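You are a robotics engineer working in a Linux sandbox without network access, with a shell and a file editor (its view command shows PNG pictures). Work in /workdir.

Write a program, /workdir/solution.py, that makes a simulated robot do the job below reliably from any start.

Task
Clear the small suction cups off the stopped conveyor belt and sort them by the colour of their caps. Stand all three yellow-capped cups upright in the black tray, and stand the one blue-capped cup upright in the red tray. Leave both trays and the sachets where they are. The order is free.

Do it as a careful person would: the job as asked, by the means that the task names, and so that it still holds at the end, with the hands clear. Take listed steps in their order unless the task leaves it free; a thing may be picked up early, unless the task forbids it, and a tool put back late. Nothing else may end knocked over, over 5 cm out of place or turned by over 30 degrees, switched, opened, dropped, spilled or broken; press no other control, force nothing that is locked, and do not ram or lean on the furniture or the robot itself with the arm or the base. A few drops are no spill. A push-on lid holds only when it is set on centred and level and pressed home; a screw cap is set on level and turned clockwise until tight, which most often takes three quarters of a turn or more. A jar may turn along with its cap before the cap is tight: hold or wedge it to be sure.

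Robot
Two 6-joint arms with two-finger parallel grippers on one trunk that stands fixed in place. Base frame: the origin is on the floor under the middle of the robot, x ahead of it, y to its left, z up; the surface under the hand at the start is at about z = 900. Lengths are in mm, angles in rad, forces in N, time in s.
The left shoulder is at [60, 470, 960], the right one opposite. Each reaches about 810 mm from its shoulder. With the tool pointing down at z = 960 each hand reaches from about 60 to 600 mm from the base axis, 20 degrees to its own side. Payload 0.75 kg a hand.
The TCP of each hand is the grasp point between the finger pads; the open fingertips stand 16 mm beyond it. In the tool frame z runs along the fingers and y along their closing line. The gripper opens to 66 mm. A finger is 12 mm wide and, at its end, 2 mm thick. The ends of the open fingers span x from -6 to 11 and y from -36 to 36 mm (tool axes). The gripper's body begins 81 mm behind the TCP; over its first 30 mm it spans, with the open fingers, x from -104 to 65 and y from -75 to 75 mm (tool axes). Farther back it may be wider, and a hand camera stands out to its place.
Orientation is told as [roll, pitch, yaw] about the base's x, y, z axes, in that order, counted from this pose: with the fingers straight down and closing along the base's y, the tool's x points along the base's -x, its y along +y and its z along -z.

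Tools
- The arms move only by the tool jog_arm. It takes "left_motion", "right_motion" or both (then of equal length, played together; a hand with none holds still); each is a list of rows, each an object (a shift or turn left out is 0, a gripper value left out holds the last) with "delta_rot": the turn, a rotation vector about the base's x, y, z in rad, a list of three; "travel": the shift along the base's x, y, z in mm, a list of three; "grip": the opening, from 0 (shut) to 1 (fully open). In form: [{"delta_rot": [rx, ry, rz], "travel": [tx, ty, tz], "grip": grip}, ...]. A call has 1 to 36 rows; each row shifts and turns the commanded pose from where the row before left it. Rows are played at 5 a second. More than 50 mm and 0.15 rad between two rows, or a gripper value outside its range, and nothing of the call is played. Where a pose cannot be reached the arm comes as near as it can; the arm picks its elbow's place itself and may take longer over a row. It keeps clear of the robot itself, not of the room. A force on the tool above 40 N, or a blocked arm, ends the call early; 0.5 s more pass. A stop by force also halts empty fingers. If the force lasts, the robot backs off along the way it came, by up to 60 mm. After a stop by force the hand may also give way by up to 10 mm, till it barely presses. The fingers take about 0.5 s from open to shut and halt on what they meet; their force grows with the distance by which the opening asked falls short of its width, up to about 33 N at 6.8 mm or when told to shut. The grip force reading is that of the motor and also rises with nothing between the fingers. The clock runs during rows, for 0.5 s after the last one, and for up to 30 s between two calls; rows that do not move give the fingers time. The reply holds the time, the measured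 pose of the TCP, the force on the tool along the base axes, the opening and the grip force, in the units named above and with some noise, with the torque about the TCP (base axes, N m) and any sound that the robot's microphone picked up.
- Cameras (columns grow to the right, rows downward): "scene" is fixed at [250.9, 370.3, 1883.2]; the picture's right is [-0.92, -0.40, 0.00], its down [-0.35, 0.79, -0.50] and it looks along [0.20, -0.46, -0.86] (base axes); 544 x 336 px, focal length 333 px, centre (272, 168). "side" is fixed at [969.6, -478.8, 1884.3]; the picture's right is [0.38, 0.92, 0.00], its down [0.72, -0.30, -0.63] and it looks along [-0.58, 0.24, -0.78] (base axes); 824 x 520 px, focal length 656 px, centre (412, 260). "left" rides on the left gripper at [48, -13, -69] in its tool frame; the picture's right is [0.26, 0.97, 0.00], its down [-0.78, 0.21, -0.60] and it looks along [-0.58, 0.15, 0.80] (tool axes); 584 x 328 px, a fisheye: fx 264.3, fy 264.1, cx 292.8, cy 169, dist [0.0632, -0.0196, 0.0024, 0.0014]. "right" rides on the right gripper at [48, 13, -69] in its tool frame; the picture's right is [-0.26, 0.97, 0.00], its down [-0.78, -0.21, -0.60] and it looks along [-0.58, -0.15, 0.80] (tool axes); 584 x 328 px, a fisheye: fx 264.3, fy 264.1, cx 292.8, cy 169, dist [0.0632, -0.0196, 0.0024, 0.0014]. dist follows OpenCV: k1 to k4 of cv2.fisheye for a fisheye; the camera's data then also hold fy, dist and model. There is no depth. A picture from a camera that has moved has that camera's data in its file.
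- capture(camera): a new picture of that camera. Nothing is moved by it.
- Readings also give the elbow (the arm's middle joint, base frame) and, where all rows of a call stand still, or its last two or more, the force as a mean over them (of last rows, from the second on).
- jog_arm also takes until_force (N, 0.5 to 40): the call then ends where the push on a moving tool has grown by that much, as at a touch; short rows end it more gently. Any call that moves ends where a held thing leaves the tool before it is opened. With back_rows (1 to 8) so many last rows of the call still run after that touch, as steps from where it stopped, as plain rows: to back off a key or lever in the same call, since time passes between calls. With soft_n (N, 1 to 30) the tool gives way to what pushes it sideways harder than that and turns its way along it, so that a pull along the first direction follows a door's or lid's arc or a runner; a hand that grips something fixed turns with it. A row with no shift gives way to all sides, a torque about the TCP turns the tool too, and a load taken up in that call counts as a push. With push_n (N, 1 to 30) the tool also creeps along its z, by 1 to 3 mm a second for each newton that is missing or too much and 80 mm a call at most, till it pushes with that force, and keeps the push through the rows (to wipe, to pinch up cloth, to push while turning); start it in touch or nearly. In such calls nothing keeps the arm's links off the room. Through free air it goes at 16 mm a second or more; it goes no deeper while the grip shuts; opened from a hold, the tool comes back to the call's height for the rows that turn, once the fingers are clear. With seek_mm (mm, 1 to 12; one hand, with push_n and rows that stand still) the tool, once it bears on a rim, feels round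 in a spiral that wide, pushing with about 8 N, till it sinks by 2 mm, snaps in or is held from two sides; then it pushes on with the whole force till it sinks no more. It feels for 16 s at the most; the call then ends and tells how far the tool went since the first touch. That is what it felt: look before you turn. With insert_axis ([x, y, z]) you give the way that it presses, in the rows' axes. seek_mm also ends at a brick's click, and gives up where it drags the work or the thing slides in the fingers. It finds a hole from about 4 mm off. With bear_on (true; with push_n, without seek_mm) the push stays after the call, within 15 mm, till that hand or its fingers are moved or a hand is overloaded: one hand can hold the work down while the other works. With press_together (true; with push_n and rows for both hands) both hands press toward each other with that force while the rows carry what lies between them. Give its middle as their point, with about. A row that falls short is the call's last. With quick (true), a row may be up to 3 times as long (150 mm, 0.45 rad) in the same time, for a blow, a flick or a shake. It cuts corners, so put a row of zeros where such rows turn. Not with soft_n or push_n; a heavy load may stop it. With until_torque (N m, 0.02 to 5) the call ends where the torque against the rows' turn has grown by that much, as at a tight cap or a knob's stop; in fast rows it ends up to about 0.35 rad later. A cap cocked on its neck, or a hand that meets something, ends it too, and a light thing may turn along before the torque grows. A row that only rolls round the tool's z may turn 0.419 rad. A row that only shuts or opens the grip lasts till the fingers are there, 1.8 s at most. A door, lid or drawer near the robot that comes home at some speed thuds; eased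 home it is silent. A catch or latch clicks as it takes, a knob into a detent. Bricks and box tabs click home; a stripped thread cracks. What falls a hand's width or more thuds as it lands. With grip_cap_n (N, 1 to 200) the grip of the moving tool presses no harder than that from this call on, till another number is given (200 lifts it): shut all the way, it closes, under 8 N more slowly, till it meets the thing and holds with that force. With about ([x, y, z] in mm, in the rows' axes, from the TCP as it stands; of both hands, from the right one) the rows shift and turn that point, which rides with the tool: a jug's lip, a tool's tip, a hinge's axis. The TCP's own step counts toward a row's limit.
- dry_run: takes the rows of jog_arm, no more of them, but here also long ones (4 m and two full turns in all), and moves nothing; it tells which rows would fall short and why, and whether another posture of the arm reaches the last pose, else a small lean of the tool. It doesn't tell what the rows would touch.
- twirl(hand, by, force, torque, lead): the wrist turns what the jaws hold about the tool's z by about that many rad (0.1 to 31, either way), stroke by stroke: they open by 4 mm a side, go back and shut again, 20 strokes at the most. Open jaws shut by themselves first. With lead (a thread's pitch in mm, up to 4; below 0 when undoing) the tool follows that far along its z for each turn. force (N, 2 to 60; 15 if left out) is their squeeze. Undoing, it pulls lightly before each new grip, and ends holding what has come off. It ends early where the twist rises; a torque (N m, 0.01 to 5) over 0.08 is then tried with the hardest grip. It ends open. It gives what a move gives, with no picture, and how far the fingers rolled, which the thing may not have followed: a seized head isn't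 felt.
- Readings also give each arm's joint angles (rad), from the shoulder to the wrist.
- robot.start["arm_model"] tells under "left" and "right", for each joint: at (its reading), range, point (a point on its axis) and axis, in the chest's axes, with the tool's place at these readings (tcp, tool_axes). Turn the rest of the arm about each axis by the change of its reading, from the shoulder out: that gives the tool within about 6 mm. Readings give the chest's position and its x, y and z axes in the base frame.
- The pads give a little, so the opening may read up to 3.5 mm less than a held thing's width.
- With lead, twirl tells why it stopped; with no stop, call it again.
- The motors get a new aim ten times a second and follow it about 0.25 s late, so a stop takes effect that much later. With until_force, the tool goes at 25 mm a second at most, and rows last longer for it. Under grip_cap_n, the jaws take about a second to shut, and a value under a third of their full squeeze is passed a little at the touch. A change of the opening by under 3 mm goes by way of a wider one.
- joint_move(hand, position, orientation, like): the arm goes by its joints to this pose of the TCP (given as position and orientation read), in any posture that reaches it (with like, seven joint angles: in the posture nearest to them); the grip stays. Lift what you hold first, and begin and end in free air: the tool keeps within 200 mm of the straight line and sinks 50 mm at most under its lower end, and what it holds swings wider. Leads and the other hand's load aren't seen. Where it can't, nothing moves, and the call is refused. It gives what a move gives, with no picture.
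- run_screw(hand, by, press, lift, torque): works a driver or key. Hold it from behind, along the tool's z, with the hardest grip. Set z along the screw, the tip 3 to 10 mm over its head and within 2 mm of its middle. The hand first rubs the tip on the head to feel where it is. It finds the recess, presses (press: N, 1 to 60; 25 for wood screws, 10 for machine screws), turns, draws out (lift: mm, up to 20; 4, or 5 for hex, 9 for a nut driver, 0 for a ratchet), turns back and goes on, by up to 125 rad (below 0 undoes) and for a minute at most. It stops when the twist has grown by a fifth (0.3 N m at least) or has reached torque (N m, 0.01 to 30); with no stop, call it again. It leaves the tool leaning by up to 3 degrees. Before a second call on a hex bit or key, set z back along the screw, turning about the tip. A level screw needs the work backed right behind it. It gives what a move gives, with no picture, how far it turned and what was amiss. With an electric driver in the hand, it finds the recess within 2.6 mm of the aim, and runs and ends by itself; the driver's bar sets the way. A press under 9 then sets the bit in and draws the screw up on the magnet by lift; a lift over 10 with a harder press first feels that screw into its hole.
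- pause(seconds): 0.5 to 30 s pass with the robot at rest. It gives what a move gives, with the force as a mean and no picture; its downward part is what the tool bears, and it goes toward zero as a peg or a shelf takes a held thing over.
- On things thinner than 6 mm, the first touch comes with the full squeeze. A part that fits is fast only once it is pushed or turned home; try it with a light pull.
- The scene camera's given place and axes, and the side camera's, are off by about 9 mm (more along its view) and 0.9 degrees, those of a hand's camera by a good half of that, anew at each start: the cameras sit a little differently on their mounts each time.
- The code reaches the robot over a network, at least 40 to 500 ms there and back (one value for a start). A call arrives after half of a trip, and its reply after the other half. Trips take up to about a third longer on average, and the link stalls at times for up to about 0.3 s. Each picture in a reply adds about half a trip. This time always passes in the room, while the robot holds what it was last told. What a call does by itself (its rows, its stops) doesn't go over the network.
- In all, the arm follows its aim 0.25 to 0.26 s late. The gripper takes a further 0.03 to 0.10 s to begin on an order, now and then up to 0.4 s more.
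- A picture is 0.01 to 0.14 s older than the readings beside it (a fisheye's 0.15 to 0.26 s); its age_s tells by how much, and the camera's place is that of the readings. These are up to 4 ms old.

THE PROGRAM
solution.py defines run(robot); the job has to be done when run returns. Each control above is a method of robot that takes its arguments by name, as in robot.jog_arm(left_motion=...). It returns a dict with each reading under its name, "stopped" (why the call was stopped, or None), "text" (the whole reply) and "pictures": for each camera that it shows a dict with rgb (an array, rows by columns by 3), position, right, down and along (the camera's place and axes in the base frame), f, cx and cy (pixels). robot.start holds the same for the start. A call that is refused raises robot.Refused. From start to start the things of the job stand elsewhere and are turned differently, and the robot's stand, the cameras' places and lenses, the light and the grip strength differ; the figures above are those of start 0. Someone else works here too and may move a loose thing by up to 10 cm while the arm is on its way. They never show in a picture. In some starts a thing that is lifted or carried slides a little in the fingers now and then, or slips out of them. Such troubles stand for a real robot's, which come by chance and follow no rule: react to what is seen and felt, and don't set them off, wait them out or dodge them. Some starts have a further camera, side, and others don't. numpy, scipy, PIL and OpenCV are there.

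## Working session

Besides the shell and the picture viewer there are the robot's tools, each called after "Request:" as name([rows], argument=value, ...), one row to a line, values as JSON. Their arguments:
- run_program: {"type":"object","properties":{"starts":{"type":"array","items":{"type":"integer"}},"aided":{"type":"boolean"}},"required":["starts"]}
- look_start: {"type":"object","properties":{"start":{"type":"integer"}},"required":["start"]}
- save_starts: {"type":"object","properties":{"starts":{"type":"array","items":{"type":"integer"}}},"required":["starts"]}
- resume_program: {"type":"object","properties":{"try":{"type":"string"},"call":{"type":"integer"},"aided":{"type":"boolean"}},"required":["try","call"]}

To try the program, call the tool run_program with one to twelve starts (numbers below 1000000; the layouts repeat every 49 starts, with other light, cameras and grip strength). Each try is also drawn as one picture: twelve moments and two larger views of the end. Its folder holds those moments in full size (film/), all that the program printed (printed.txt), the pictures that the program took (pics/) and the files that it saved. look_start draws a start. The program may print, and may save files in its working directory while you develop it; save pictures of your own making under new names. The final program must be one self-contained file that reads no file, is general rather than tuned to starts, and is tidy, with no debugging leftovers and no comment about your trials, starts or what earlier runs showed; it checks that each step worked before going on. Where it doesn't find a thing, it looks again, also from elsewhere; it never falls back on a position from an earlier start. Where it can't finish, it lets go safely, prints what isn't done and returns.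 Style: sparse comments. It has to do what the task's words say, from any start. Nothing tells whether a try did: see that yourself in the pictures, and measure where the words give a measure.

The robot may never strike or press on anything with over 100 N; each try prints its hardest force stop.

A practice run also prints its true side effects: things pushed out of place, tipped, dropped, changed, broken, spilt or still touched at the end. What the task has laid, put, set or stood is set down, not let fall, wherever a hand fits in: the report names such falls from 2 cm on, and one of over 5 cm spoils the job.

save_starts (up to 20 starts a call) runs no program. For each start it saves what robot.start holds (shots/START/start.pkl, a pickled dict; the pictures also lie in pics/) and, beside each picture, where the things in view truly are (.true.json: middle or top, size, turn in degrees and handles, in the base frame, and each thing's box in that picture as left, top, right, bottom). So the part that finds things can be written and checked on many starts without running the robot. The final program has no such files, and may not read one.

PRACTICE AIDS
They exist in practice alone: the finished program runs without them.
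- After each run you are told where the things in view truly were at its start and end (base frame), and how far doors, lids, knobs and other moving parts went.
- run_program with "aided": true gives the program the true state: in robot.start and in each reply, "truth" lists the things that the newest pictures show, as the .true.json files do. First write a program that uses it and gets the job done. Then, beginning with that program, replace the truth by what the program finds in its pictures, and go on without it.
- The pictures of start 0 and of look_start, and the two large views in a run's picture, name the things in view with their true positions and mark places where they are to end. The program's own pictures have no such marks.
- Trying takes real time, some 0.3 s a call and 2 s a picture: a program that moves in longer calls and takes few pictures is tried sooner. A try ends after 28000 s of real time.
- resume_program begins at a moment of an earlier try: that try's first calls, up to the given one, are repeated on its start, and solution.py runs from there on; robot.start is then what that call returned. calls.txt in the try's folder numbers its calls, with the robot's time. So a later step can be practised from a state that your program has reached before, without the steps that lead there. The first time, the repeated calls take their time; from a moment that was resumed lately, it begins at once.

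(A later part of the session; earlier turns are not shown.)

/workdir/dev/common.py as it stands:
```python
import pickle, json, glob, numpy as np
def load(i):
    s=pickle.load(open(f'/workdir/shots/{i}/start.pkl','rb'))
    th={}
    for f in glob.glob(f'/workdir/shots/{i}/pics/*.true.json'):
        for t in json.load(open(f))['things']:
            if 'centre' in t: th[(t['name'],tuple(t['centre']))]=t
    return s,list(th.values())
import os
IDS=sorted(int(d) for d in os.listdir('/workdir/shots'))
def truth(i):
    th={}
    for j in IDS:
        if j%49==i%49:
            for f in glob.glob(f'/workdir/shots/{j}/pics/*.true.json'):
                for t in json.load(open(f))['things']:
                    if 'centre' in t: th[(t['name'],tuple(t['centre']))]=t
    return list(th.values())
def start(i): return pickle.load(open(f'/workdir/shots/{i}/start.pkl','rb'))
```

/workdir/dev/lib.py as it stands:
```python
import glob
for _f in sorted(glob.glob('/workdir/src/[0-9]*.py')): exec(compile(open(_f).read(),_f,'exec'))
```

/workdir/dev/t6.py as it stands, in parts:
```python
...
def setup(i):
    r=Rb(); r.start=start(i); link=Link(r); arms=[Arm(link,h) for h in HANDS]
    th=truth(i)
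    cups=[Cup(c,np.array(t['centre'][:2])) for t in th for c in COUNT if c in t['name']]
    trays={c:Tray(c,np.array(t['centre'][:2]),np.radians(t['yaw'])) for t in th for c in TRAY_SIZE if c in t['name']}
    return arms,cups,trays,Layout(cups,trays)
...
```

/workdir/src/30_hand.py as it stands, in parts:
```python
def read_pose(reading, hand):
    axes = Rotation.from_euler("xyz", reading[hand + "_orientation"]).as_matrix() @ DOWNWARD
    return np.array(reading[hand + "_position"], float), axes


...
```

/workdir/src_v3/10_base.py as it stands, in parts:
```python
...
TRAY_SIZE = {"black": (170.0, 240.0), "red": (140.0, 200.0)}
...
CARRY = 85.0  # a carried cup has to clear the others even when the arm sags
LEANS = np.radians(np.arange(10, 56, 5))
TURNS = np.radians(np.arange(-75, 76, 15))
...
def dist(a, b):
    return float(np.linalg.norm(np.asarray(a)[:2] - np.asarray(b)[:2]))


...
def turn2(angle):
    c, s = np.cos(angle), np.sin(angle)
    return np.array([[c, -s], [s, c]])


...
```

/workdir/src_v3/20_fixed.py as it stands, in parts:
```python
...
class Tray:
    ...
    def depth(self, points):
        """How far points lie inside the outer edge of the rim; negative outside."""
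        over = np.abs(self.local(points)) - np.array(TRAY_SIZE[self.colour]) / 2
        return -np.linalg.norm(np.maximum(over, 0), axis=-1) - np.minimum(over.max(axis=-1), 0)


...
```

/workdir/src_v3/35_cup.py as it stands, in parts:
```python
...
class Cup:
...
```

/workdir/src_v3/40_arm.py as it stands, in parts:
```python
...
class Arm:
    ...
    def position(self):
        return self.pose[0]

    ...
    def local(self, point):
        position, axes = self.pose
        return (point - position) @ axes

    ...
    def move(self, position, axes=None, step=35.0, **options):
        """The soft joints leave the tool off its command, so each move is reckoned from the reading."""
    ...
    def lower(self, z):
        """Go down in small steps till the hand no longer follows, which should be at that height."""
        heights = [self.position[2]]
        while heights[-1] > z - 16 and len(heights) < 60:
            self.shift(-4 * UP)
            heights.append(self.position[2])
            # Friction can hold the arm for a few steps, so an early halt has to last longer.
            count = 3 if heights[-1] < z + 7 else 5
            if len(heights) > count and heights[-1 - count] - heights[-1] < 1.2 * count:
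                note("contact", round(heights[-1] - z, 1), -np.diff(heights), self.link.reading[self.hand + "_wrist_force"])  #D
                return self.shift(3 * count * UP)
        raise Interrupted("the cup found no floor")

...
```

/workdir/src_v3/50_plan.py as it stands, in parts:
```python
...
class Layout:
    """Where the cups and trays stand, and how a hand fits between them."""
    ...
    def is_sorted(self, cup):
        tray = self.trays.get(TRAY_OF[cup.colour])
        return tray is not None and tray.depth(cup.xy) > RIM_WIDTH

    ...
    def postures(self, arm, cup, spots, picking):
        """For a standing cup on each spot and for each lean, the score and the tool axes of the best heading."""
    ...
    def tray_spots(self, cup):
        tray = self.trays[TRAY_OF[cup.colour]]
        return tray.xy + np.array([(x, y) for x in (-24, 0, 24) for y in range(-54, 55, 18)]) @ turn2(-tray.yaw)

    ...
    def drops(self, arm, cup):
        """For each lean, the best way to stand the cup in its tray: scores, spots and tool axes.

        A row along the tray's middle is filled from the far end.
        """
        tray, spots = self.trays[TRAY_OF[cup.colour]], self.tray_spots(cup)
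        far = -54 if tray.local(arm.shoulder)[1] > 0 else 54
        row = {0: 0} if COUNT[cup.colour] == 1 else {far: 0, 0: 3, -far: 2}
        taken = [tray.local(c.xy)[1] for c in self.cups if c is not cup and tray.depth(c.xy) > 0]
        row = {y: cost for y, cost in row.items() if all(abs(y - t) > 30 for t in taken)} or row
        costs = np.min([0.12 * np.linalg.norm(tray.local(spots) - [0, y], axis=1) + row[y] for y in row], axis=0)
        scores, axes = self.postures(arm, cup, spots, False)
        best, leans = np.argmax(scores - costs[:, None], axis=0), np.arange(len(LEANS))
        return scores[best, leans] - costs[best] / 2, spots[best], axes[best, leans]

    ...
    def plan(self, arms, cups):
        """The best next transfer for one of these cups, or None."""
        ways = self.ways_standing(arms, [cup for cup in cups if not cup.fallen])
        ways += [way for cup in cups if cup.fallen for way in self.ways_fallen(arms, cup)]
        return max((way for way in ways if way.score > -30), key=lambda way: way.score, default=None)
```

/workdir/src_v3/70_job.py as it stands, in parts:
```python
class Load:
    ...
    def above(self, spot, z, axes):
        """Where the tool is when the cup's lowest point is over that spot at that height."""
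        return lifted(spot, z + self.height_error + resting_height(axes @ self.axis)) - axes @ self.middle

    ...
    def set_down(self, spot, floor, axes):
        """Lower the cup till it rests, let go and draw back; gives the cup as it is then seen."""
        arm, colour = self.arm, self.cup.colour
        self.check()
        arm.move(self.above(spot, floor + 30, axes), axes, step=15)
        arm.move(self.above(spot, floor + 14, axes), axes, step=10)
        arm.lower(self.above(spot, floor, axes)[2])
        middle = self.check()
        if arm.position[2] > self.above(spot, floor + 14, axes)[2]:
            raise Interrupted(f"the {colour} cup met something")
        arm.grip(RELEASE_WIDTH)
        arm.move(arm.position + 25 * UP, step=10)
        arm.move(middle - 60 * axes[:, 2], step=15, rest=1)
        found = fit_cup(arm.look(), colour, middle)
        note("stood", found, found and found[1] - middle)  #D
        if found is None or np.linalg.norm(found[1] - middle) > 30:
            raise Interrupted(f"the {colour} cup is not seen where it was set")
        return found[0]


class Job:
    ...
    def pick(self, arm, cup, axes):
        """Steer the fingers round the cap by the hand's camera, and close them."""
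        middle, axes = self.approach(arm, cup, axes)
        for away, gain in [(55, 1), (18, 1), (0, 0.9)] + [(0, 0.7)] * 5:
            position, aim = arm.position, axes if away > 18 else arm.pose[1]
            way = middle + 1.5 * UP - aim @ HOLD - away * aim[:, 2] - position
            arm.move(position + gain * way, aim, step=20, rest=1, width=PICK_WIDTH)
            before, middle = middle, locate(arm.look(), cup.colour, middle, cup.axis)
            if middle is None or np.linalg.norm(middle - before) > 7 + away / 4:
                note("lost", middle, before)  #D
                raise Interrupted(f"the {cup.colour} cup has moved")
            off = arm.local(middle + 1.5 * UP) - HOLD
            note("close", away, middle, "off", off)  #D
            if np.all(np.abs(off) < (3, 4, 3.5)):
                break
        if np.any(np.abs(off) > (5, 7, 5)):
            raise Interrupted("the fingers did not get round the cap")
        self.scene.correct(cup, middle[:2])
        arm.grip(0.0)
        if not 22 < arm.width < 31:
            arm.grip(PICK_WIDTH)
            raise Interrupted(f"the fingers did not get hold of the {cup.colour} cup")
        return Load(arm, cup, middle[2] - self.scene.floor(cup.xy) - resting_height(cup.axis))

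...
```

```bash
cd /workdir/dev && python3 -W ignore ev.py 016_start261 | cut -c1-180; grep -vE '^\s+(left|right) |^mount|^fit|^locate|^close|^side|^scene|^follow|^hover' ../runs/016_start261/notes.txt | awk '/toppled/{f=1} f' | sed 's/\[(.black.*//' | cut -c1-200 | head -70
```

```text
== 016_start261 330 calls; plans ['yr19', 'bl17', 'yr9', 'br3', 'br3', 'yr-2', 'yr19', 'yl-8', 'yr17', 'br12', 'bl19']
   ! toppled: [([493.0, -183.0, 919.0], 97), ([532.0, 65.0, 915.0], 97)]
   ! Looking again: the blue cup lies on its side.
   ! Looking again: the yellow cup lies on its side.
   ! Looking again: the fingers did not get hold of the blue cup.
   ! Looking again: the fingers did not get hold of the blue cup.
   heldtilt call 16 23
   heldtilt call 17 72
   heldtilt call 18 73
   moved call 19 t 40.3 yellow [ 498. -255.  991.] -> [ 493. -183.  919.] tilt 97 hand right 106 w 49.7
   heldtilt call 36 26
   heldtilt call 37 62
   heldtilt call 38 63
   moved call 39 t 81.2 blue-c [524.  89. 992.] -> [532.  65. 915.] tilt 97 hand left 86 w 49.9
   heldtilt call 101 98
   heldtilt call 117 98
   heldtilt call 133 97
   heldtilt call 134 97
   heldtilt call 135 97
   heldtilt call 137 27
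   heldtilt call 139 27
   heldtilt call 140 27
   heldtilt call 141 27
   heldtilt call 142 27
   heldtilt call 143 27
   heldtilt call 144 27
   heldtilt call 145 27
   heldtilt call 146 27
   heldtilt call 147 26
   heldtilt call 148 26
   moved call 150 t 282.6 yellow [421. -76. 927.] -> [412. -69. 921.] tilt 0 hand right 14 w 41.6
   heldtilt call 268 97
   slide call 269 t 473.4 blue-c [-5. -0.  3.] tilt 95 z 966.0
   heldtilt call 269 95
   heldtilt call 270 95
   heldtilt call 273 78
   heldtilt call 275 19
   heldtilt call 276 18
   heldtilt call 277 18
   heldtilt call 278 18
   heldtilt call 279 18
   heldtilt call 280 18
   heldtilt call 281 18
   heldtilt call 282 18
   heldtilt call 283 18
   moved call 285 t 494.9 blue-c [418. -79. 927.] -> [415. -71. 921.] tilt 0 hand right 20 w 42.4
toppled: [([493.0, -183.0, 919.0], 97), ([532.0, 65.0, 915.0], 97)]
survey 89.7 [('y', ([483.2, -64.1]), False, None), ('y', ([580.8,  83.2]), False, None), ('y', ([ 496.9, -185.7]), False, None), ('b', ([533.8,  62.8]), False, None)] 
PLAN yellow [483.2 -64.1] right 19 lean 25.0 twist 0.0 None False
held [1.6 0.  0.4] 26.8
to [ 488.3 -276.6] 18.44532925199433
held [ 1.4 -0.1  0.5] 26.8
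contact -0.2 [3.6 4.2 3.4 2.  0.5 0.2] [3.0, 0.9, 17.4]
held [ 1.4 -0.1  0.6] 26.8
stood (Cup(colour='yellow', xy=([ 490.1, -276.1]), heading=None), ([ 490.1, -276.1,  924.2])) [-0.7 -0.2  0.1]
survey 145.3 [('y', ([579.6,  80.5]), False, None), ('y', ([ 490.7, -277.9]), True, None), ('y', ([ 495.8, -188.4]), False, None), ('b', ([532.5,  60. ]), False, None)] 
PLAN blue [532.5  60. ] left 17 lean 25.0 twist 34.0 None False
Looking again: the blue cup lies on its side.
survey 157.8 [('y', ([577.2,  90.3]), False, None), ('y', ([ 488.4, -268.1]), True, None), ('y', ([ 493.4, -178.6]), False, None), ('b', ([530.1,  69.9]), False, -89)] 
PLAN yellow [ 493.4 -178.6] right 9 lean 20.0 twist 34.0 None False
Looking again: the yellow cup lies on its side.
survey 171.1 [('y', ([572.6,  79.8]), False, None), ('y', ([ 483.7, -278.6]), True, None), ('y', ([ 488.7, -189.2]), False, -66), ('b', ([525.5,  59.4]), False, -89)] 
PLAN blue [525.5  59.4] right 3 lean 45.0 twist 15.0 [-110.4 -143.6] 34.0
Looking again: the fingers did not get hold of the blue cup.
survey 203.9 [('y', ([579.4,  82.7]), False, None), ('y', ([ 490.6, -275.6]), True, None), ('y', ([ 495.6, -186.3]), False, -66), ('b', ([532.2,  64.8]), False, -94)] 
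PLAN blue [532.2  64.8] right 3 lean 45.0 twist 10.0 [-110.8 -145.9] 34.0
Looking again: the fingers did not get hold of the blue cup.
survey 237.4 [('y', ([579.8,  82.7]), False, None), ('y', ([ 491.1, -275.7]), True, None), ('y', ([ 496. , -186.5]), False, -66), ('b', ([532.9,  65.4]), False, -99)] 
PLAN yellow [ 496.  -186.5] right -2 lean 35.0 twist 94.0 [-73.6 105.1] 27.0
held [-0.3 -0.3  3.3] 26.8
held [-0.2 -0.4  3.6] 26.8
contact -2.0 [4.8 1.8 3.6 3.2 0.2 0.6 0.2] [4.7, 13.9, 19.9]
held [ 0.1 -0.1  3. ] 26.8
stood (Cup(colour='yellow', xy=([414.7, -72.4]), heading=None), ([414.7, -72.4, 918.8])) [-8.1  6.3 -7.5]
survey 293.7 [('y', ([410.7, -68.7]), False, None), ('y', ([ 489.3, -274.1]), True, None), ('y', ([578.1,  84.2]), False, None), ('b', ([530.8,  66.9]), False, -99)] 
PLAN yellow [410.7 -68.7] right 19 lean 15.0 twist -17.0 None False
held [ 0.  -0.2  2.1] 26.8
to [ 505.6 -224.8] 17.9439536708511
held [ 0.1 -0.1  1.8] 26.8
contact 0.3 [4.1 4.4 4.5 1.1 0.4 0.3] [9.1, 2.6, 20.7]
held [0.7 0.2 1.7] 26.8
stood (Cup(colour='yellow', xy=([ 505.9, -223.4]), heading=None), ([ 505.9, -223.4,  925.1])) [-0.4 -0.3  0.1]
survey 346.4 [('y', ([ 503.9, -223.9]), True, None), ('y', ([ 490.3, -276.7]), True, None), ('y', ([579.1,  81. ]), False, None), ('b', ([532. ,  63.6]), False, -99)] 
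PLAN yellow [579.1  81. ] left -8 lean 35.0 twist 53.0 [-157.  -139.6] False
held [1.2 0.2 2.1] 26.8
held [1.5 0.1 1.4] 26.8
contact -1.6 [ 4.3  4.2  4.   2.8 -0.   0.5] [2.5, -4.7, 12.2]
held [1.2 0.1 1.6] 26.8
stood (Cup(colour='yellow', xy=([426.9, -56.9]), heading=None), ([426.9, -56.9, 919.6])) [0.5 2.  0.2]
survey 399.4 [('y', ([430.6, -60. ]), False, None), ('y', ([ 508.2, -222.3]), True, None), ('y', ([ 494.7, -275.1]), True, None), ('b', ([536.4,  65.2]), False, -99)] 
PLAN yellow [430.6 -60. ] right 17 lean 20.0 twist 0.0 None False
held [-1.6 -0.   2. ] 26.8
to [ 472.5 -326.7] 16.051519864558983
held [-1.6  0.2  1.9] 26.8
contact 0.4 [4.5 3.7 3.7 0.2 0.5 0.4] [4.1, -1.5, 22.6]
held [-1.4  0.   1.9] 26.8
stood (Cup(colour='yellow', xy=([ 475.2, -324.3]), heading=None), ([ 475.2, -324.3,  925.6])) [-0.5 -0.1  0.3]
survey 452.3 [('y', ([ 490.5, -277. ]), True, None), ('y', ([ 504.1, -224.1]), True, None), ('y', ([ 474.6, -326.1]), True, None), ('b', ([532.4,  63.5]), False, -99)] 
PLAN blue [532.4  63.5] right 12 lean 45.0 twist 22.0 [-110.4 -145.6] 23.0
held [-5.1 -0.7  6.1] 27.6
held [-5.1 -0.7  6.1] 27.6
held [-4.6 -0.5  6.5] 27.6
contact 2.0 [1.9 4.5 3.4 1.7 0.4 0.1] [10.5, 21.0, 6.3]
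held [-5.2 -0.8  6.9] 27.3
stood (Cup(colour='blue', xy=([417.2, -74.4]), heading=None), ([417.2, -74.4, 920.4])) [-3.3  6.9 -4.9]
survey 505.9 [('y', ([ 491.1, -274.4]), True, None), ('y', ([ 504.8, -221.6]), True, None), ('y', ([ 475.3, -323.5]), True, None), ('b', ([416.3, -71.2]), False, None)] 
PLAN blue [416.3 -71.2] left 19 lean 25.0 twist 0.0 None False
held [ 1.1 -0.   2.7] 26.8
to [496.2 207.6] 17.58081805479749
held [1.2 0.2 3. ] 26.5
contact -1.1 [4.4 4.1 4.3 3.4 4.3 1.7 0.7 0.2] [6.8, -0.3, 17.2]
held [0.9 0.1 3.5] 26.8
stood (Cup(colour='blue', xy=([498.1, 208. ]), heading=None), ([498.1, 208. , 922.9])) [0.3 2.7 0.1]
survey 561.4 [('y', ([ 490.5, -273.1]), True, None), ('y', ([ 504.1, -220.2]), True, None), ('y', ([ 474.7, -322.2]), True, None), ('b', ([495.7, 207.3]), True, None)] 
Done: 3 of 3 yellow-capped cups seen standing in the black tray.
Done: 1 of 1 blue-capped cups seen standing in the red tray.
```

```bash
cd /workdir/dev && python3 -W ignore ev.py 016_start259 | cut -c1-180; grep -vE '^\s+(left|right) |^mount|^fit|^locate|^close|^side|^scene|^follow|^hover' ../runs/016_start259/notes.txt | awk '/toppled/{f=1} f' | sed 's/\[(.red.*//' | cut -c1-230 | grep -B7 -A6 -m2 "met some"
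```

```text
== 016_start259 446 calls; plans ['yr15', 'yr16', 'bl14', 'yr16', 'yl7', 'yl17', 'yl7', 'yl16', 'yr19', 'yl12', 'yr16']
   ! toppled: [([535.0, 194.0, 915.0], 97)]
   ! Looking again: the yellow cup met something.
   ! Looking again: the yellow cup met something.
   ! Looking again: the yellow cup met something.
   ! Looking again: the yellow cup lies on its side.
   ! locate by patch 1.15
   ! locate by patch 1.17
   heldtilt call 16 37
   heldtilt call 17 57
   heldtilt call 18 58
   moved call 19 t 39.8 blue-c [536. 167. 981.] -> [551. 164. 921.] tilt 0 hand left 70 w 49.8
   slide call 36 t 72.5 yellow [1. 4. 5.] tilt 12 z 1031.0
   heldtilt call 36 12
   slide call 37 t 76.8 yellow [ 3. -9. -0.] tilt 73 z 1026.0
   heldtilt call 37 73
   heldtilt call 38 74
   moved call 39 t 81.1 yellow [512. 221. 989.] -> [535. 194. 915.] tilt 97 hand left 91 w 49.8
   heldtilt call 53 8
   slide call 57 t 115.8 yellow [10. -3.  7.] tilt 6 z 1021.0
   heldtilt call 61 8
   heldtilt call 62 8
   heldtilt call 63 8
   slide call 73 t 138.9 yellow [-9.  4. -9.] tilt 8 z 1036.0
   heldtilt call 73 8
   slide call 108 t 193.6 yellow [ 9. -2.  7.] tilt 3 z 1020.0
   slide call 124 t 216.8 yellow [-8.  3. -8.] tilt 7 z 1037.0
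   moved call 156 t 264.9 yellow [535. 194. 915.] -> [507. 199. 915.] tilt 97 hand left 75 w 26.8
   heldtilt call 193 8
   slide call 197 t 328.2 yellow [10. -3.  7.] tilt 6 z 1014.0
   heldtilt call 201 9
   heldtilt call 202 8
   heldtilt call 203 8
   heldtilt call 204 8
   slide call 213 t 351.5 yellow [-10.   4.  -9.] tilt 9 z 1039.0
   heldtilt call 213 9
   heldtilt call 248 97
   heldtilt call 249 98
   heldtilt call 250 98
   heldtilt call 252 29
   heldtilt call 254 26
   heldtilt call 255 28
   heldtilt call 256 28
   slide call 257 t 424.4 yellow [-1.  5. -0.] tilt 28 z 935.0
   heldtilt call 257 28
   heldtilt call 258 28
   heldtilt call 259 28
   heldtilt call 260 27
   heldtilt call 261 27
   heldtilt call 262 26
   moved call 264 t 433.1 yellow [558. 175. 927.] -> [548. 181. 921.] tilt 0 hand left 15 w 42.0
   slide call 358 t 580.3 yellow [ 3. -4.  1.] tilt 3 z 936.0
   slide call 425 t 682.0 yellow [12.  0.  9.] tilt 6 z 1015.0
   heldtilt call 430 8
   heldtilt call 431 8
contact 14.4 [ 0.2  0.2 -0.   0.7 -0.1] [5.3, 9.3, 16.7]
held [ 3.5 -0.2  1. ] 26.8
held [3.2 0.1 1.1] 26.8
held [3.2 0.1 1.3] 26.8
contact 2.4 [ 3.3  3.8  0.3  0.3 -0.1] [12.4, 18.5, 12.6]
held [ 3.1 -0.2  2.1] 26.8
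stood (Cup(colour='yellow', xy=([493.6,  98.4]), heading=None), ([493.6,  98.4, 910. ])) [ 0.1 -0.5 -3.4]
Looking again: the yellow cup met something.
survey 164.9 [('y', ([492.8, 101.2]), False, None), ('y', ([624.1, 224.7]), False, None), ('y', ([540.1, 196.6]), False, None), ('b', ([554.8, 163.6]), False, None)] [('black', ([ 525.4, -103.4])), ('red', ([504.4, 354.6]))] [([5.
PLAN yellow [492.8 101.2] right 16 lean 45.0 twist -19.0 None False
held [0.5 0.2 1.4] 26.8
to [ 578.1 -112.7] 15.515560574416613
held [ 1.1  0.5 -0.2] 26.8
contact 14.1 [-0.1  0.1  0.1  0.1 -0. ] [5.4, 9.0, 17.2]
held [ 1.6  0.2 -0.4] 26.8
held [ 1.5  0.6 -0.6] 26.8
held [1.2 0.3 0.6] 26.8
contact 1.5 [ 5.   3.3  3.9  0.2 -0.   0.1] [12.6, 19.6, 13.4]
held [0.3 0.2 2.5] 26.8
stood (Cup(colour='yellow', xy=([494.9, 102.5]), heading=None), ([494.9, 102.5, 911.5])) [-1.3 -2.4 -1.1]
Looking again: the yellow cup met something.
survey 243.3 [('y', ([494.6, 105.4]), False, None), ('y', ([623.7, 224.8]), False, None), ('y', ([539.7, 196.7]), False, None), ('b', ([554.6, 163.7]), False, None)] [('black', ([ 525. , -103.3])), ('red', ([504. , 354.7]))] [([4.
PLAN blue [554.6 163.7] left 14 lean 10.0 twist -32.0 None False
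held [ 0.2 -0.2  3.3] 26.8
to [499.6 354.3] 17.62085768326452
held [ 0.3 -0.3  3.3] 26.8
contact -0.1 [3.2 4.2 4.4 4.6 3.7 3.6 3.  1.8 0.4 0.2] [6.0, -0.3, 21.9]
```

```bash
cd /workdir/dev && cat > z1.py <<'E'
"""height error between pick and set-down"""
from lib import *
import pickle,glob,builtins
print=builtins.print
rows=[]
for d in sorted(glob.glob('/workdir/runs/0*')):
    try: L=[e for e in pickle.load(open(d+'/log.pkl','rb')) if e[0]!='capture']
    except Exception: continue
    if 'truth' not in L[0][2] or d.endswith('015_start301'): continue
    pick={}; low=False
    for k,(n,kw,r) in enumerate(L):
        if n!='jog_arm': continue
        h=list(kw)[0].split('_')[0]; R=kw[h+'_motion']; p,ax=read_pose(r,h); w=r[h+'_width']
        cs=[t for t in r['truth'] if 'centre' in t and 'cup' in t['name']]
        if not cs: continue
        c=min(cs,key=lambda t:np.linalg.norm(t['centre']-p)); cc=np.array(c['centre'])
        if np.linalg.norm(cc-p)>35: continue
        sh=np.array([60,470*(1 if h=='left' else -1),960]); sh=np.array(r['chest position'])+np.array(L[0][2]['arm_model'][h]['point'][1])
        st=dict(loc=(cc-p)@ax,reach=dist(p,sh),lean=np.degrees(np.arccos(-ax[2,2])),q=np.array(r[h+'_joint angles']),ax=ax,tilt=c['tilt'],z=cc[2],wr=dist(p-200*ax[:,2],sh))
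        if R[0].get('grip')==0 and 20<w<33: pick[h]=st
        isl=len(R)==1 and np.allclose(R[0]['travel'],[0,0,-4])
        if isl and not low and h in pick and pick[h]['tilt']<20:
            a=pick[h]; e=ax@(st['loc']-a['loc']); rows.append((d[-12:],h,e,a,st))
        low=isl
pickle.dump(rows,open('/tmp/z1.pkl','wb'))
E=np.array([r[2] for r in rows]); np.set_printoptions(precision=1,suppress=True,linewidth=200)
print(len(rows),np.percentile(E,[0,1,5,25,50,75,95,99,100],axis=0).T)
for r in sorted(rows,key=lambda r:r[2][2])[:14]+sorted(rows,key=lambda r:r[2][2])[-5:]:
    a,b=r[3:]; print(r[0],r[1][0],r[2],'reach',round(a['reach']),round(b['reach']),'lean',round(a['lean']),'q',np.degrees(a['q']).round().astype(int),np.degrees(b['q']).round().astype(int))
X=np.array([[1,r[4]['reach']-r[3]['reach']] for r in rows]); co=np.linalg.lstsq(X,E[:,2],rcond=None)[0]; print(co*[1,100],(E[:,2]-X@co).std(),E[:,2].std())
E
python3 -W ignore z1.py; cat ../runs/01[0-6]*/notes.txt | grep ^contact | awk '{print int($2+100.5)-100}' | sort -n | uniq -c | awk '{printf "%s:%s ",$2,$1}'
```

```text
-14:1 -10:1 -8:2 -5:1 -4:3 -3:3 -2:12 -1:41 0:77 1:54 2:16 3:5 4:3 5:3 6:3 10:1 12:2 13:2 14:2 Traceback (most recent call last):
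  File "/workdir/dev/z1.py", line 9, in <module>
    if 'truth' not in L[0][2] or d.endswith('015_start301'): continue
                      ~~~~^^^
IndexError: tuple index out of range
```

```bash
cd /workdir/dev && sed -i "s#/workdir/runs/0\*#/workdir/runs/01*#" z1.py && python3 -W ignore z1.py; grep -H ^contact ../runs/01[0-6]*/notes.txt | awk '$2>5.4 || $2<-4.4' | cut -c9-150
```

```text
250 [[ -8.   -5.5  -3.2  -0.9   0.1   1.1   3.4   5.1   8.9]
 [ -4.2  -4.   -2.8  -1.1  -0.    1.    2.8   3.7   6.2]
 [-12.1 -11.9  -8.   -1.5  -0.4   0.5   2.8   6.1  12.1]]
012_start210 r [ -5.7  -1.5 -12.1] reach 661 549 lean 30 q [54 47  0 48  0 54 -1] [ 51  28   0  78 -32  58  68]
016_start259 r [ -2.7  -3.2 -12. ] reach 709 628 lean 45 q [ 56  52   0  43 -18  42  27] [ 45  42   0  60 -44  58  74]
016_start259 r [ -2.9  -2.5 -11.9] reach 712 628 lean 45 q [ 56  54   0  41 -19  43  28] [ 45  42   0  61 -45  57  74]
016_start259 r [ -2.3  -3.5 -11.9] reach 716 627 lean 46 q [ 56  54   0  41 -18  42  27] [ 46  42   0  61 -45  57  75]
016_start259 r [ -8.    1.2 -11.2] reach 641 584 lean 25 q [ 48  51   0  40  16  69 -39] [ 45  38   0  61 -21  66  58]
012_start209 r [  8.9  -3.9 -10.5] reach 646 517 lean 35 q [ 33  52   0  41  30  68 -61] [ 27  15   0 101  -5  30   4]
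012_start215 r [  2.2  -2.  -10. ] reach 596 517 lean 25 q [43 34  0 68  0 52 -1] [ 21  18   0  91  12  47 -25]
/010_start29 l [ 3.6 -4.2 -9.8] reach 730 660 lean 50 q [ 37  57   0  39 -23  38  31] [50 36  0 77  3 14 -2]
s/010_start1 r [-4.3  3.5 -9.6] reach 655 543 lean 40 q [ 54  52   0  43 -36  64  64] [ 28  19   0  99  34  28 -45]
012_start214 r [-2.6 -0.6 -9.3] reach 627 471 lean 30 q [55 38  0 63  1 48 -2] [ 37   8   0 108 -18  36  31]
012_start210 r [-1.5 -2.2 -8.9] reach 707 629 lean 45 q [ 56  52   0  45 -20  41  28] [ 42  36   0  73 -45  41  65]
s/010_start7 l [-1.5 -0.1 -8.7] reach 539 542 lean 25 q [ 30  37   0  65  26  77 -90] [22 23  0 85 -3 47  2]
012_start206 r [-5.3 -1.2 -8.4] reach 613 495 lean 25 q [51 39  0 62  1 54 -1] [ 46  17   0  95 -22  49  47]
015_start299 r [-0.3  3.8 -7.6] reach 643 574 lean 35 q [43 39  0 63  0 44  1] [20 23  0 84  0 37  0]
/010_start11 r [4.1 0.2 5.7] reach 708 476 lean 45 q [ 43  52   0  44 -19  42  28] [ 44  27   0  87 -48  76 110]
015_start341 r [1.6 1.  5.9] reach 578 467 lean 30 q [50 28  0 80  0 42 -1] [ 43  10   0 105 -27  44  54]
/010_start22 l [-1.3 -2.2  6.3] reach 613 595 lean 30 q [ 32  50   0  40  28  79 -72] [ 28  32   0  72 -15  49  25]
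015_start341 r [2.1 0.3 9.9] reach 650 521 lean 35 q [ 29  53   0  37  29  70 -58] [ 39  17   0  95 -31  42  56]
012_start243 r [ 2.8  1.2 12.1] reach 649 469 lean 35 q [ 29  52   0  38  30  70 -59] [ 45  10   0 106 -38  44  62]
[-0.7  0.1] 3.108815207108428 3.1096662708211285
012_start206/notes.txt:contact 5.8 [3.9 2.3 0.2 0.4] [3.3, -0.4, 13.6]
012_start206/notes.txt:contact 6.0 [1.7 2.1 0.3 0.2] [1.2, 2.9, 15.4]
012_start209/notes.txt:contact 11.5 [0.4 0.3 0.3 0.3 0.4] [-2.8, -0.9, 22.7]
012_start210/notes.txt:contact 10.3 [ 3.7  4.8  2.2 -0.  -0.2  0.1 -0.1] [2.1, 3.3, 15.4]
012_start210/notes.txt:contact 12.3 [ 3.8  4.   2.1  0.2 -0.1  0.2  0.2] [1.8, 6.9, 21.9]
012_start211/notes.txt:contact -8.3 [ 2.4  2.1  3.7  3.9  3.9  3.9  4.7  4.   3.2  2.7 -0.   0.1] [4.5, -0.1, 16.6]
012_start243/notes.txt:contact -9.8 [3.7 3.5 4.7 4.8 2.9 2.6 0.4 0.6] [-1.7, 1.4, 14.8]
014_start249/notes.txt:contact -4.7 [3.6 3.9 4.2 3.7 2.7 0.4 0.2] [0.6, 0.1, 11.9]
015_start304/notes.txt:contact 6.2 [4.6 2.4 0.5 0.1] [1.7, 2.9, 16.3]
015_start328/notes.txt:contact -14.2 [0.6 1.5 5.2 2.4 2.  1.8 2.  1.8 3.3 4.3 3.6 2.5 2.8 0.4 0.4 0.7] [7.2, -0.3, 18.6]
015_start341/notes.txt:contact -4.5 [2.7 4.5 3.7 4.2 1.5 0.4 0.5] [-0.1, 0.7, 16.2]
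015_start341/notes.txt:contact -8.3 [3.7 4.4 3.1 4.8 4.  3.6 4.3 0.4 0.4 1. ] [-0.2, 2.0, 13.5]
016_start259/notes.txt:contact 14.4 [ 0.2  0.2 -0.   0.7 -0.1] [5.3, 9.3, 16.7]
016_start259/notes.txt:contact 14.1 [-0.1  0.1  0.1  0.1 -0. ] [5.4, 9.0, 17.2]
016_start259/notes.txt:contact 13.4 [-0.   0.2 -0.  -0.   0.7] [3.7, 7.8, 16.2]
016_start259/notes.txt:contact 12.7 [1.9 0.5 0.3 0.2 0.2] [8.2, 10.9, 20.2]
```

```bash
cd /workdir/dev && cat > z2.py <<'E'
"""end spacing and rim distance"""
from lib import *
import pickle,glob,builtins,sys
print=builtins.print
out=[]
for d in sorted(glob.glob('/workdir/runs/01*')):
    try: L=pickle.load(open(d+'/log.pkl','rb'))
    except Exception: continue
    T=[r['truth'] for n,kw,r in L if 'truth' in r]
    if not T: continue
    th=T[-1]; ys=[np.array(t['centre']) for t in th if 'yellow' in t['name']]; bl=[np.array(t['centre']) for t in th if 'blue' in t['name']]
    tr={c:Tray(c,np.array(t['centre'][:2]),np.radians(t['yaw'])) for t in th for c in TRAY_SIZE if c in t['name'] and 'centre' in t}
    if len(ys)<3 or len(tr)<2 or not bl: continue
    out.append((min(dist(a,b) for i,a in enumerate(ys) for b in ys[:i]),min(tr['black'].depth(y) for y in ys),tr['red'].depth(bl[0]),d[-12:]))
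for i,n in enumerate(('spacing','black depth','red depth')): print(n,len(out),[(round(o[i]),o[3][-3:]) for o in sorted(out,key=lambda o:o[i])[:12]])
E
python3 -W ignore z2.py
```

```text
spacing 42 [(34, '251'), (37, '215'), (40, '249'), (42, '214'), (42, '208'), (42, '252'), (42, '252'), (43, '341'), (43, '243'), (45, '209'), (46, '205'), (48, 'rt6')]
black depth 42 [(-235, '245'), (-208, '248'), (-207, '301'), (-179, 'rt9'), (-151, '246'), (-125, '247'), (-82, '251'), (55, '303'), (57, 'rt5'), (59, '305'), (60, 'rt7'), (60, '259')]
red depth 42 [(-127, '245'), (-107, '246'), (-89, '247'), (-51, '248'), (-28, '252'), (54, '211'), (59, '215'), (61, 't11'), (61, '299'), (62, '214'), (64, '252'), (64, '249')]
```

```bash
cd /workdir/runs && for r in 012_start215 012_start214 012_start208 015_start341; do echo == $r; grep -E '^(to |stood|survey|PLAN|Looking)' $r/notes.txt | sed -E "s/, None//g; s/\(\[ ?/[/g; s/\]\)/]/g; s/Cup.*heading=None\), //; s/\('red.*//; s/ +/ /g" | cut -c1-210 | grep -A2 -B1 "PLAN yellow" | grep -v '^--' | tail -12; done
```

```text
== 012_start215
survey 3.7 [('yellow', [548.8, -124. ], False), ('yellow', [498.8, -61. ], False), ('yellow', [605. , -36.8], False), ('blue', [525.2, -1.2], False)] [('black', [534., -307.]), 
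PLAN yellow [498.8 -61. ] right 20 25.0 None
to [ 531.6 -256.4] 19.063186786424183
to [ 531.6 -256.4] 19.063186786424183
survey 44.0 [('yellow', [546.5, -127.4], False), ('yellow', [602.6, -40.2], False), ('yellow', [533.8, -258.9], True), ('blue', [522.6, -4.6], False)] [('black', [531.6, -310.4]), 
PLAN yellow [ 546.5 -127.4] right 18 25.0 None
to [ 530.3 -326. ] 18.865329251994332
to [ 530.3 -326. ] 18.865329251994332
survey 121.4 [('yellow', [531.2, -258.3], True), ('yellow', [530.1, -330.2], True), ('yellow', [599.7, -38.8], False), ('blue', [486.9, 146.9], True)] [('black', [528.7, -309.2]), 
PLAN yellow [599.7 -38.8] right 5 45.0 None
to [ 509.7 -359.7] 4.188336599347929
to [ 509.7 -359.7] 4.188336599347929
== 012_start214
survey 104.2 [('yellow', [484.1, -100.4], True), ('yellow', [540. , 25.7], False), ('yellow', [613.5, 170.9], False), ('blue', [497.7, 323.2], True)] [('black', [479.8, -151.7]), 
PLAN yellow [540. 25.7] right 5 35.0 None
to [ 481.8 -178. ] 16.907820206826365
to [ 481.8 -178. ] 16.907820206826365
survey 152.5 [('yellow', [486.2, -180. ], True), ('yellow', [486.2, -108.8], True), ('yellow', [615.4, 162.6], False), ('blue', [499.7, 314.9], True)] [('black', [481.8, -160. ]), 
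PLAN yellow [615.4 162.6] left 5 30.0 [419. 53.9]
to [416.2 60.7] 19.705604897606804
to [416.2 60.7] 19.705604897606804
survey 201.0 [('yellow', [414. , 55.4], False), ('yellow', [483.4, -173.2], True), ('yellow', [483.4, -102.1], True), ('blue', [496.9, 321.6], True)] [('black', [479. , -152.2]), 
PLAN yellow [414. 55.4] right 7 30.0 None
to [ 460.8 -213.5] 6.189208790655249
to [ 460.8 -213.5] 6.189208790655249
== 012_start208
survey 79.3 [('yellow', [525.6, -224.9], True), ('yellow', [549.1, -73.4], False), ('yellow', [652.8, 98.3], False), ('blue', [494.7, 265.1], True)] [('black', [473.6, -216.8]), 
PLAN yellow [549.1 -73.4] right 17 30.0 None
to [ 459.8 -215.9] 18.625604897606802
to [ 459.8 -215.9] 18.625604897606802
survey 114.0 [('yellow', [458.9, -217.4], True), ('yellow', [529.7, -225.2], True), ('yellow', [656.9, 97.9], False), ('blue', [498.5, 263.4], True)] [('black', [477.8, -217.2]), 
PLAN yellow [656.9 97.9] left 4 45.0 [484.4 -48.8]
to [483.4 -50.2] 18.658407346410208
to [483.4 -50.2] 18.658407346410208
survey 153.7 [('yellow', [458. , -218.8], True), ('yellow', [528.7, -226.6], True), ('yellow', [484.7, -54.1], False), ('blue', [497.6, 261.9], True)] [('black', [476.8, -218.5]), 
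PLAN yellow [484.7 -54.1] right 7 25.0 None
to [ 424.1 -189.8] 6.171836052981129
to [ 424.1 -189.8] 6.171836052981129
== 015_start341
stood ([553.3, -198. , 929.7]) [-1.2 3.3 1.3]
survey 98.2 [('y', [570.4, -70. ], False), ('y', [624.8, 142.6], False), ('y', [550. , -191.8], True), ('b', [502.6, 263. ], True)] [('black', [496.5, -193.3]), 
PLAN yellow [624.8 142.6] left 15 lean 25.0 twist -17.0 [-198.3 -154.3] False
stood ([430. , -13.1, 921.7]) [-2.4 0.2 0.7]
survey 138.6 [('y', [572.5, -68.9], False), ('y', [431.7, -14.1], False), ('y', [552.2, -190.6], True), ('b', [504.7, 264.2], True)] [('black', [498.6, -192.1]), 
PLAN yellow [431.7 -14.1] right 19 lean 30.0 twist 0.0 None False
to [ 443.9 -201.4] 16.643679643004656
stood ([447. , -196.8, 921.9]) [-2.2 3.8 -1. ]
survey 177.9 [('y', [571.8, -78.1], False), ('y', [449.9, -201. ], True), ('y', [551.4, -199.9], True), ('b', [504. , 254.9], True)] [('black', [497.9, -201.4]), 
PLAN yellow [571.8 -78.1] right 1 lean 35.0 twist 53.0 None False
to [ 503.4 -199.1] 8.209833456868008
stood ([506.5, -195.8, 920.4]) [-0.7 3.2 -3. ]
```

```bash
cd /workdir && python3 - <<'E'
p='/workdir/src/70_job.py'; s=open(p).read()
s=s.replace('''        arm.move(self.above(spot, floor + 30, axes), axes, step=15)
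        arm.move(self.above(spot, floor + 14, axes), axes, step=10)
''','''        arm.move(self.above(spot, floor + 40, axes), axes, step=15)
        arm.move(self.above(spot, floor + 22, axes), axes, step=10)
''')
s=s.replace("if arm.position[2] > self.above(spot, floor + 14, axes)[2]:","if arm.position[2] > self.above(spot, floor + 19, axes)[2]:")
open(p,'w').write(s)
p='/workdir/src/40_arm.py'; s=open(p).read()
s=s.replace("while heights[-1] > z - 16 and","while heights[-1] > z - 26 and")
open(p,'w').write(s)
p='/workdir/src/50_plan.py'; s=open(p).read()
s=s.replace('''        return tray.xy + np.array([(x, y) for x in (-24, 0, 24) for y in range(-54, 55, 18)]) @ turn2(-tray.yaw)''','''        grid = [(x, y) for x in (-24, 0, 24) for y in np.linspace(-PITCH, PITCH, 7)]
        return tray.xy + np.array(grid) @ turn2(-tray.yaw)''')
s=s.replace("far = -54 if tray.local(arm.shoulder)[1] > 0 else 54","far = -PITCH if tray.local(arm.shoulder)[1] > 0 else PITCH")
s=s.replace("costs = np.min([0.12 * np.linalg.norm(tray.local(spots) - [0, y], axis=1) + row[y] for y in row], axis=0)","costs = np.min([np.linalg.norm((tray.local(spots) - [0, y]) * [0.12, KK], axis=1) + row[y] for y in row], axis=0)")
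open(p,'w').write(s)
p='/workdir/src/10_base.py'; s=open(p).read()
s=s.replace("LEANS = np.radians(np.arange(10","PITCH = 54.0  # between the cups in a tray\nKK = 0.12\nLEANS = np.radians(np.arange(10",1)
open(p,'w').write(s)
E
cd dev && cat > t7.py <<'E'
from t6 import *
import lib
def one(a):
    i,pitch,kk=a; lib.PITCH,lib.KK=pitch,kk
    arms,cups,trays,L=setup(i); worst=99; wd=99
    for k in range(12):
        todo=[c for c in cups if not L.is_sorted(c)]
        if not todo: break
        T=L.plan(arms,todo)
        if T is None: return (0,-99,-99,k)
        if T.offset is None:
            sc,sp,ax=L.drops(T.arm,T.cup); T.cup.xy=sp[T.lean]; wd=min(wd,L.postures(T.arm,T.cup,T.cup.xy[None],False)[0][0,T.lean])
        else: T.cup.xy=T.cup.xy+T.offset
        worst=min(worst,T.score)
    ys=[c.xy for c in cups if c.colour=='yellow']
    return (min(dist(a,b) for j,a in enumerate(ys) for b in ys[:j]),worst,wd,k)
if __name__=='__main__':
    from multiprocessing import Pool
    for pitch,kk in [(54,.12),(54,.35),(60,.12),(60,.35),(66,.35),(60,.6)]:
        R=np.array(Pool(2).map(one,[(i,pitch,kk) for i in range(49)]))
        print(pitch,kk,'spacing',np.sort(R[:,0])[[0,1,2,4,8,16]],'worst',np.sort(R[:,1])[[0,1,2,4,8,16,24]],'drop',np.sort(R[:,2])[[0,1,2,4,8,16,24]],'n',R[:,3].mean().round(2),flush=True)
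E
time python3 -W ignore t7.py
```

```text
54 0.12 spacing [43. 43. 43. 43. 43. 54.] worst [-8. -5. -3. -1.  2.  5.  6.] drop [ 4.  6.  6.  7.  7.  9. 17.] n 5.06
54 0.35 spacing [54. 54. 54. 54. 54. 54.] worst [-7. -4. -3. -0.  4.  6.  8.] drop [ 4.  6.  6.  9. 11. 16. 17.] n 5.06
60 0.12 spacing [47. 47. 47. 60. 60. 60.] worst [-7. -4. -3. -1.  4.  5.  8.] drop [ 6.  7.  7.  8. 10. 16. 17.] n 5.08
60 0.35 spacing [60. 60. 60. 60. 60. 60.] worst [-7. -4. -3. -1.  4.  6. 10.] drop [ 6.  6.  7.  9. 13. 16. 17.] n 5.08
66 0.35 spacing [66. 66. 66. 66. 66. 66.] worst [-7. -4. -4. -1.  4.  7.  8.] drop [ 4.  6.  7.  7. 11. 14. 15.] n 5.12
60 0.6 spacing [60. 60. 60. 60. 60. 60.] worst [-7. -4. -3. -1.  4.  6. 10.] drop [ 6.  6.  7.  9. 13. 16. 17.] n 5.08
real	9m9.755s
user	14m34.562s
sys	1m25.645s
```

```bash
cd /workdir && sed -i 's/^PITCH = 54.0/PITCH = 60.0/; /^KK = /d' src/10_base.py && sed -i 's/\[0.12, KK\]/[0.12, 0.35]/' src/50_plan.py && grep -B12 "did not get hold" runs/016_start261/notes.txt | cut -c1-170; cd dev; python3 - <<'E'
import pickle,numpy as np
from scipy.spatial.transform import Rotation as Ro
np.set_printoptions(precision=1,suppress=True)
import glob
for d in sorted(glob.glob('/workdir/runs/01[46]*')):
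  L=pickle.load(open(d+'/log.pkl','rb')); prev=None
  for k,(n,kw,r) in enumerate(L):
    if n!='jog_arm': continue
    h=list(kw)[0].split('_')[0]
    if kw[h+'_motion'][0].get('grip')==0:
        p=np.array(r[h+'_position']); ax=Ro.from_euler('xyz',r[h+'_orientation']).as_matrix()@np.diag([-1.,1,-1])
        c=min([t for t in r['truth'] if 'cup' in t['name']],key=lambda t:np.linalg.norm(t['centre']-p)); c0=min([t for t in prev['truth'] if 'cup' in t['name']],key=lambda t:np.linalg.norm(t['centre']-p))
        if c0['tilt']>30: print(d[-12:],k,'w',r[h+'_width'],'before',(c0['centre']-p)@ax,'after',(c['centre']-p)@ax,'lean',np.degrees(np.arccos(-ax[2,2])).round(),c0['yaw'],c['yaw'],c['tilt'])
    prev=r
E
```

```text
hover [('yellow', ([584.1,  81.4, 914.2]), None), ('blue', ([531. ,  61. , 911.6]), -94)] [5.5 1.6]
    right 185.9 by [ 39.   57.9 -53.6] at [509.3  24.7 956.2] w 49.7
locate 1.24 0.85
close 55 [531.   60.3 913.5] off [-1.5  1.7 52.6]
    right 188.3 by [ 12.8  22.3 -23.3] at [523.9  46.  932.6] w 49.7
locate 1.16 0.82
close 18 [531.9  61.1 913.3] off [-0.7  1.8 18.6]
    right 190.6 by [  5.6  11.2 -11.3] at [528.9  58.2 921.4] w 49.7
locate 1.03 0.72
close 0 [532.4  62.4 913.2] off [-0.5 -0.6  2.6]
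    right 193.5 by [0. 0. 0.] at [529.1  59.2 921.5] w 31.2
    right 195.1 by [0. 0. 0.] at [528.3  58.8 921.1] w 50.2
Looking again: the fingers did not get hold of the blue cup.
--
hover [('yellow', ([584.2,  80.8, 914.1]), None), ('blue', ([530.9,  63.4, 911.5]), -99)] [-1.3 -1.3]
    right 219.3 by [ 31.8  57.  -53.7] at [505.3  29.5 956.7] w 49.9
locate 1.21 0.87
close 55 [530.5  62.3 913.3] off [-1.1  0.7 52.8]
    right 221.8 by [ 15.3  20.3 -23.8] at [521.2  50.9 933.1] w 49.9
locate 1.19 0.83
close 18 [531.7  64.  913.3] off [-0.4 -0.  18.8]
    right 224.0 by [  7.6   9.6 -11.7] at [529.   59.8 920.9] w 49.9
locate 1.02 0.7
close 0 [532.7  64.7 913.1] off [-1.4  0.2  2.7]
    right 226.4 by [0. 0. 0.] at [529.1  60.  921. ] w 31.2
    right 228.4 by [0. 0. 0.] at [529.1  60.1 920.9] w 50.2
Looking again: the fingers did not get hold of the blue cup.
014_start249 182 w 26.8 before [ 2.3 -8.8 -3.8] after [ 2.3 -8.8 -3.8] lean 45.0 -59.0 -59.0 97
014_start251 139 w 26.9 before [0.2 2.3 7.2] after [-5.8  5.3  9.1] lean 36.0 -73.0 -57.0 97
014_start258 96 w 27.0 before [4.5 3.8 5.7] after [3.7 4.5 4.8] lean 6.0 44.0 43.0 97
014_start258 126 w 27.0 before [-0.8  3.   5.3] after [-0.4  3.9  5.5] lean 25.0 -25.0 -24.0 97
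014_start258 279 w 26.6 before [ 3.  -2.3  8.5] after [ 2.9 -1.3  8.5] lean 45.0 180.0 -178.0 95
016_start251 105 w 26.8 before [0.5 4.6 5.8] after [1.2 5.  5.3] lean 35.0 -73.0 -72.0 97
016_start251 179 w 27.0 before [ 3.6 -4.4  7.7] after [ 2.8 -2.2  7.1] lean 45.0 -113.0 -116.0 97
016_start252 197 w 27.7 before [ 0.6 -0.1  7.9] after [ 0.5 -1.1  7.8] lean 35.0 149.0 168.0 97
016_start259 248 w 27.2 before [-0.  -0.4 10.2] after [-0.  -0.4 10.2] lean 25.0 -9.0 -9.0 97
016_start261 101 w 31.2 before [0.2 0.9 9.1] after [-1.1  1.4  9. ] lean 46.0 -173.0 -177.0 98
016_start261 117 w 31.2 before [-0.9  2.1  9.4] after [-0.9  2.1  9.4] lean 45.0 -179.0 179.0 98
016_start261 133 w 26.8 before [ 0.4  0.1 10.2] after [ 0.4  0.1 10.2] lean 35.0 19.0 19.0 97
016_start261 268 w 29.9 before [-0.8  1.4  8.3] after [-0.8  1.4  8.3] lean 45.0 176.0 176.0 97
```

```bash
cd /workdir && sed -i 's/if not 22 < arm.width < 31:/if not 22 < arm.width < (34 if cup.fallen else 31):/' src/70_job.py && cd dev && cat > m1.py <<'E'
from t6 import *
import pickle,glob
SH=[np.array([60,470.]),np.array([60,-470.])]
for d in sorted(glob.glob('/workdir/runs/0[01]*')):
    try: L=pickle.load(open(d+'/log.pkl','rb')); L[0][2]['truth']
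    except Exception: continue
    prev=None; mv=None
    for k,(n,kw,r) in enumerate(L):
        if n!='jog_arm': continue
        cur=[(t['name'][:6],np.array(t['centre'])) for t in r['truth'] if 'centre' in t and ('cup' in t['name'] or 'tray' in t['name'])]
        if prev and min(r['left_width'],r['right_width'])>45 and pw>45:
            for nme,c in cur:
                o=[p for m,p in prev if m==nme]
                if len(o)==sum(m==nme for m,_ in cur) and min(np.linalg.norm(p-c) for p in o)>8 and c[2]<928:
                    gone=[p for p in o if min(np.linalg.norm(p-q) for m,q in cur if m==nme)>8]
                    if gone and gone[0][2]<928: mv=(nme,mv[1] if mv else gone[0],c,mv[3] if mv else r['t'])
        prev=cur; pw=min(r['left_width'],r['right_width'])
    if mv: print(d[-12:],mv,round(dist(mv[1],mv[2])),'reach',round(min(dist(mv[1],s) for s in SH)),round(min(dist(mv[2],s) for s in SH)))
arms,cups,trays,L=setup(0); print(arms[0].shoulder)
far={c:Tray(c,np.array([500,y]),0) for c,y in(('black',-900.),('red',900.))}
for y in (0,40,80,120,160):
    print(y,[(x,round(Layout([],far).postures(arms[0],Cup('yellow',np.array([x,y],float)),np.array([[x,y]],float),True)[0].max())) for x in range(640,750,10)])
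print('start reach',np.sort([round(min(dist(c.xy,s) for s in SH)) for i in range(49) for c in setup(i)[1]])[-12:], 'max x',max(c.xy[0] for i in range(49) for c in setup(i)[1]))
E
python3 -W ignore m1.py
```

```text
Traceback (most recent call last):
  File "/workdir/dev/m1.py", line 8, in <module>
    for k,(n,kw,r) in enumerate(L):
          ^^^^^^^^
ValueError: too many values to unpack (expected 3)
```

```bash
cd /workdir/dev && sed -i "s/try: L=pickle.load(open(d+'\/log.pkl','rb')); L\[0\]\[2\]\['truth'\]/try: L=pickle.load(open(d+'\/log.pkl','rb')); L[0][2]['truth']; assert len(L[1])==3/" m1.py && python3 -W ignore m1.py
```

```text
s/010_start2 ('yellow', array([628.,  82., 921.]), array([566.,  91., 921.]), 73.3) 63 reach 688 632
012_start206 ('yellow', array([514.,  48., 921.]), array([540., 138., 921.]), 52.5) 94 reach 620 584
012_start218 ('blue-c', array([526.,  68., 921.]), array([513.,  18., 921.]), 54.3) 52 reach 615 640
013_start246 ('yellow', array([533., -10., 921.]), array([599., -15., 921.]), 47.1) 66 reach 660 705
014_start249 ('yellow', array([543.,  20., 921.]), array([605.,   3., 921.]), 57.0) 64 reach 660 718
014_start252 ('red ho', array([572., 272., 914.]), array([574., 261., 914.]), 387.0) 11 reach 549 555
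015_start299 ('yellow', array([ 575., -122.,  921.]), array([ 667., -132.,  921.]), 55.1) 93 reach 622 695
015_start316 ('blue-c', array([526.,  68., 921.]), array([501., 131., 921.]), 64.3) 68 reach 615 556
016_start260 ('yellow', array([491., -39., 921.]), array([412.,   6., 921.]), 201.8) 91 reach 610 582
016_start262 ('yellow', array([550., -50., 921.]), array([626., -84., 921.]), 16.4) 83 reach 645 685
[ 60. 470. 960.]
0 [(640, 6), (650, -12), (660, -99), (670, -99), (680, -99), (690, -99), (700, -99), (710, -99), (720, -99), (730, -99), (740, -99)]
40 [(640, 17), (650, 15), (660, 15), (670, 6), (680, -14), (690, -99), (700, -99), (710, -99), (720, -99), (730, -99), (740, -99)]
80 [(640, 18), (650, 18), (660, 17), (670, 17), (680, 15), (690, 6), (700, 6), (710, -99), (720, -99), (730, -99), (740, -99)]
120 [(640, 19), (650, 19), (660, 18), (670, 18), (680, 17), (690, 17), (700, 15), (710, 15), (720, 6), (730, -28), (740, -99)]
160 [(640, 19), (650, 19), (660, 19), (670, 19), (680, 18), (690, 18), (700, 17), (710, 17), (720, 15), (730, 15), (740, 6)]
start reach [708 710 711 713 718 721 724 734 734 735 743 744] max x 696.0
```

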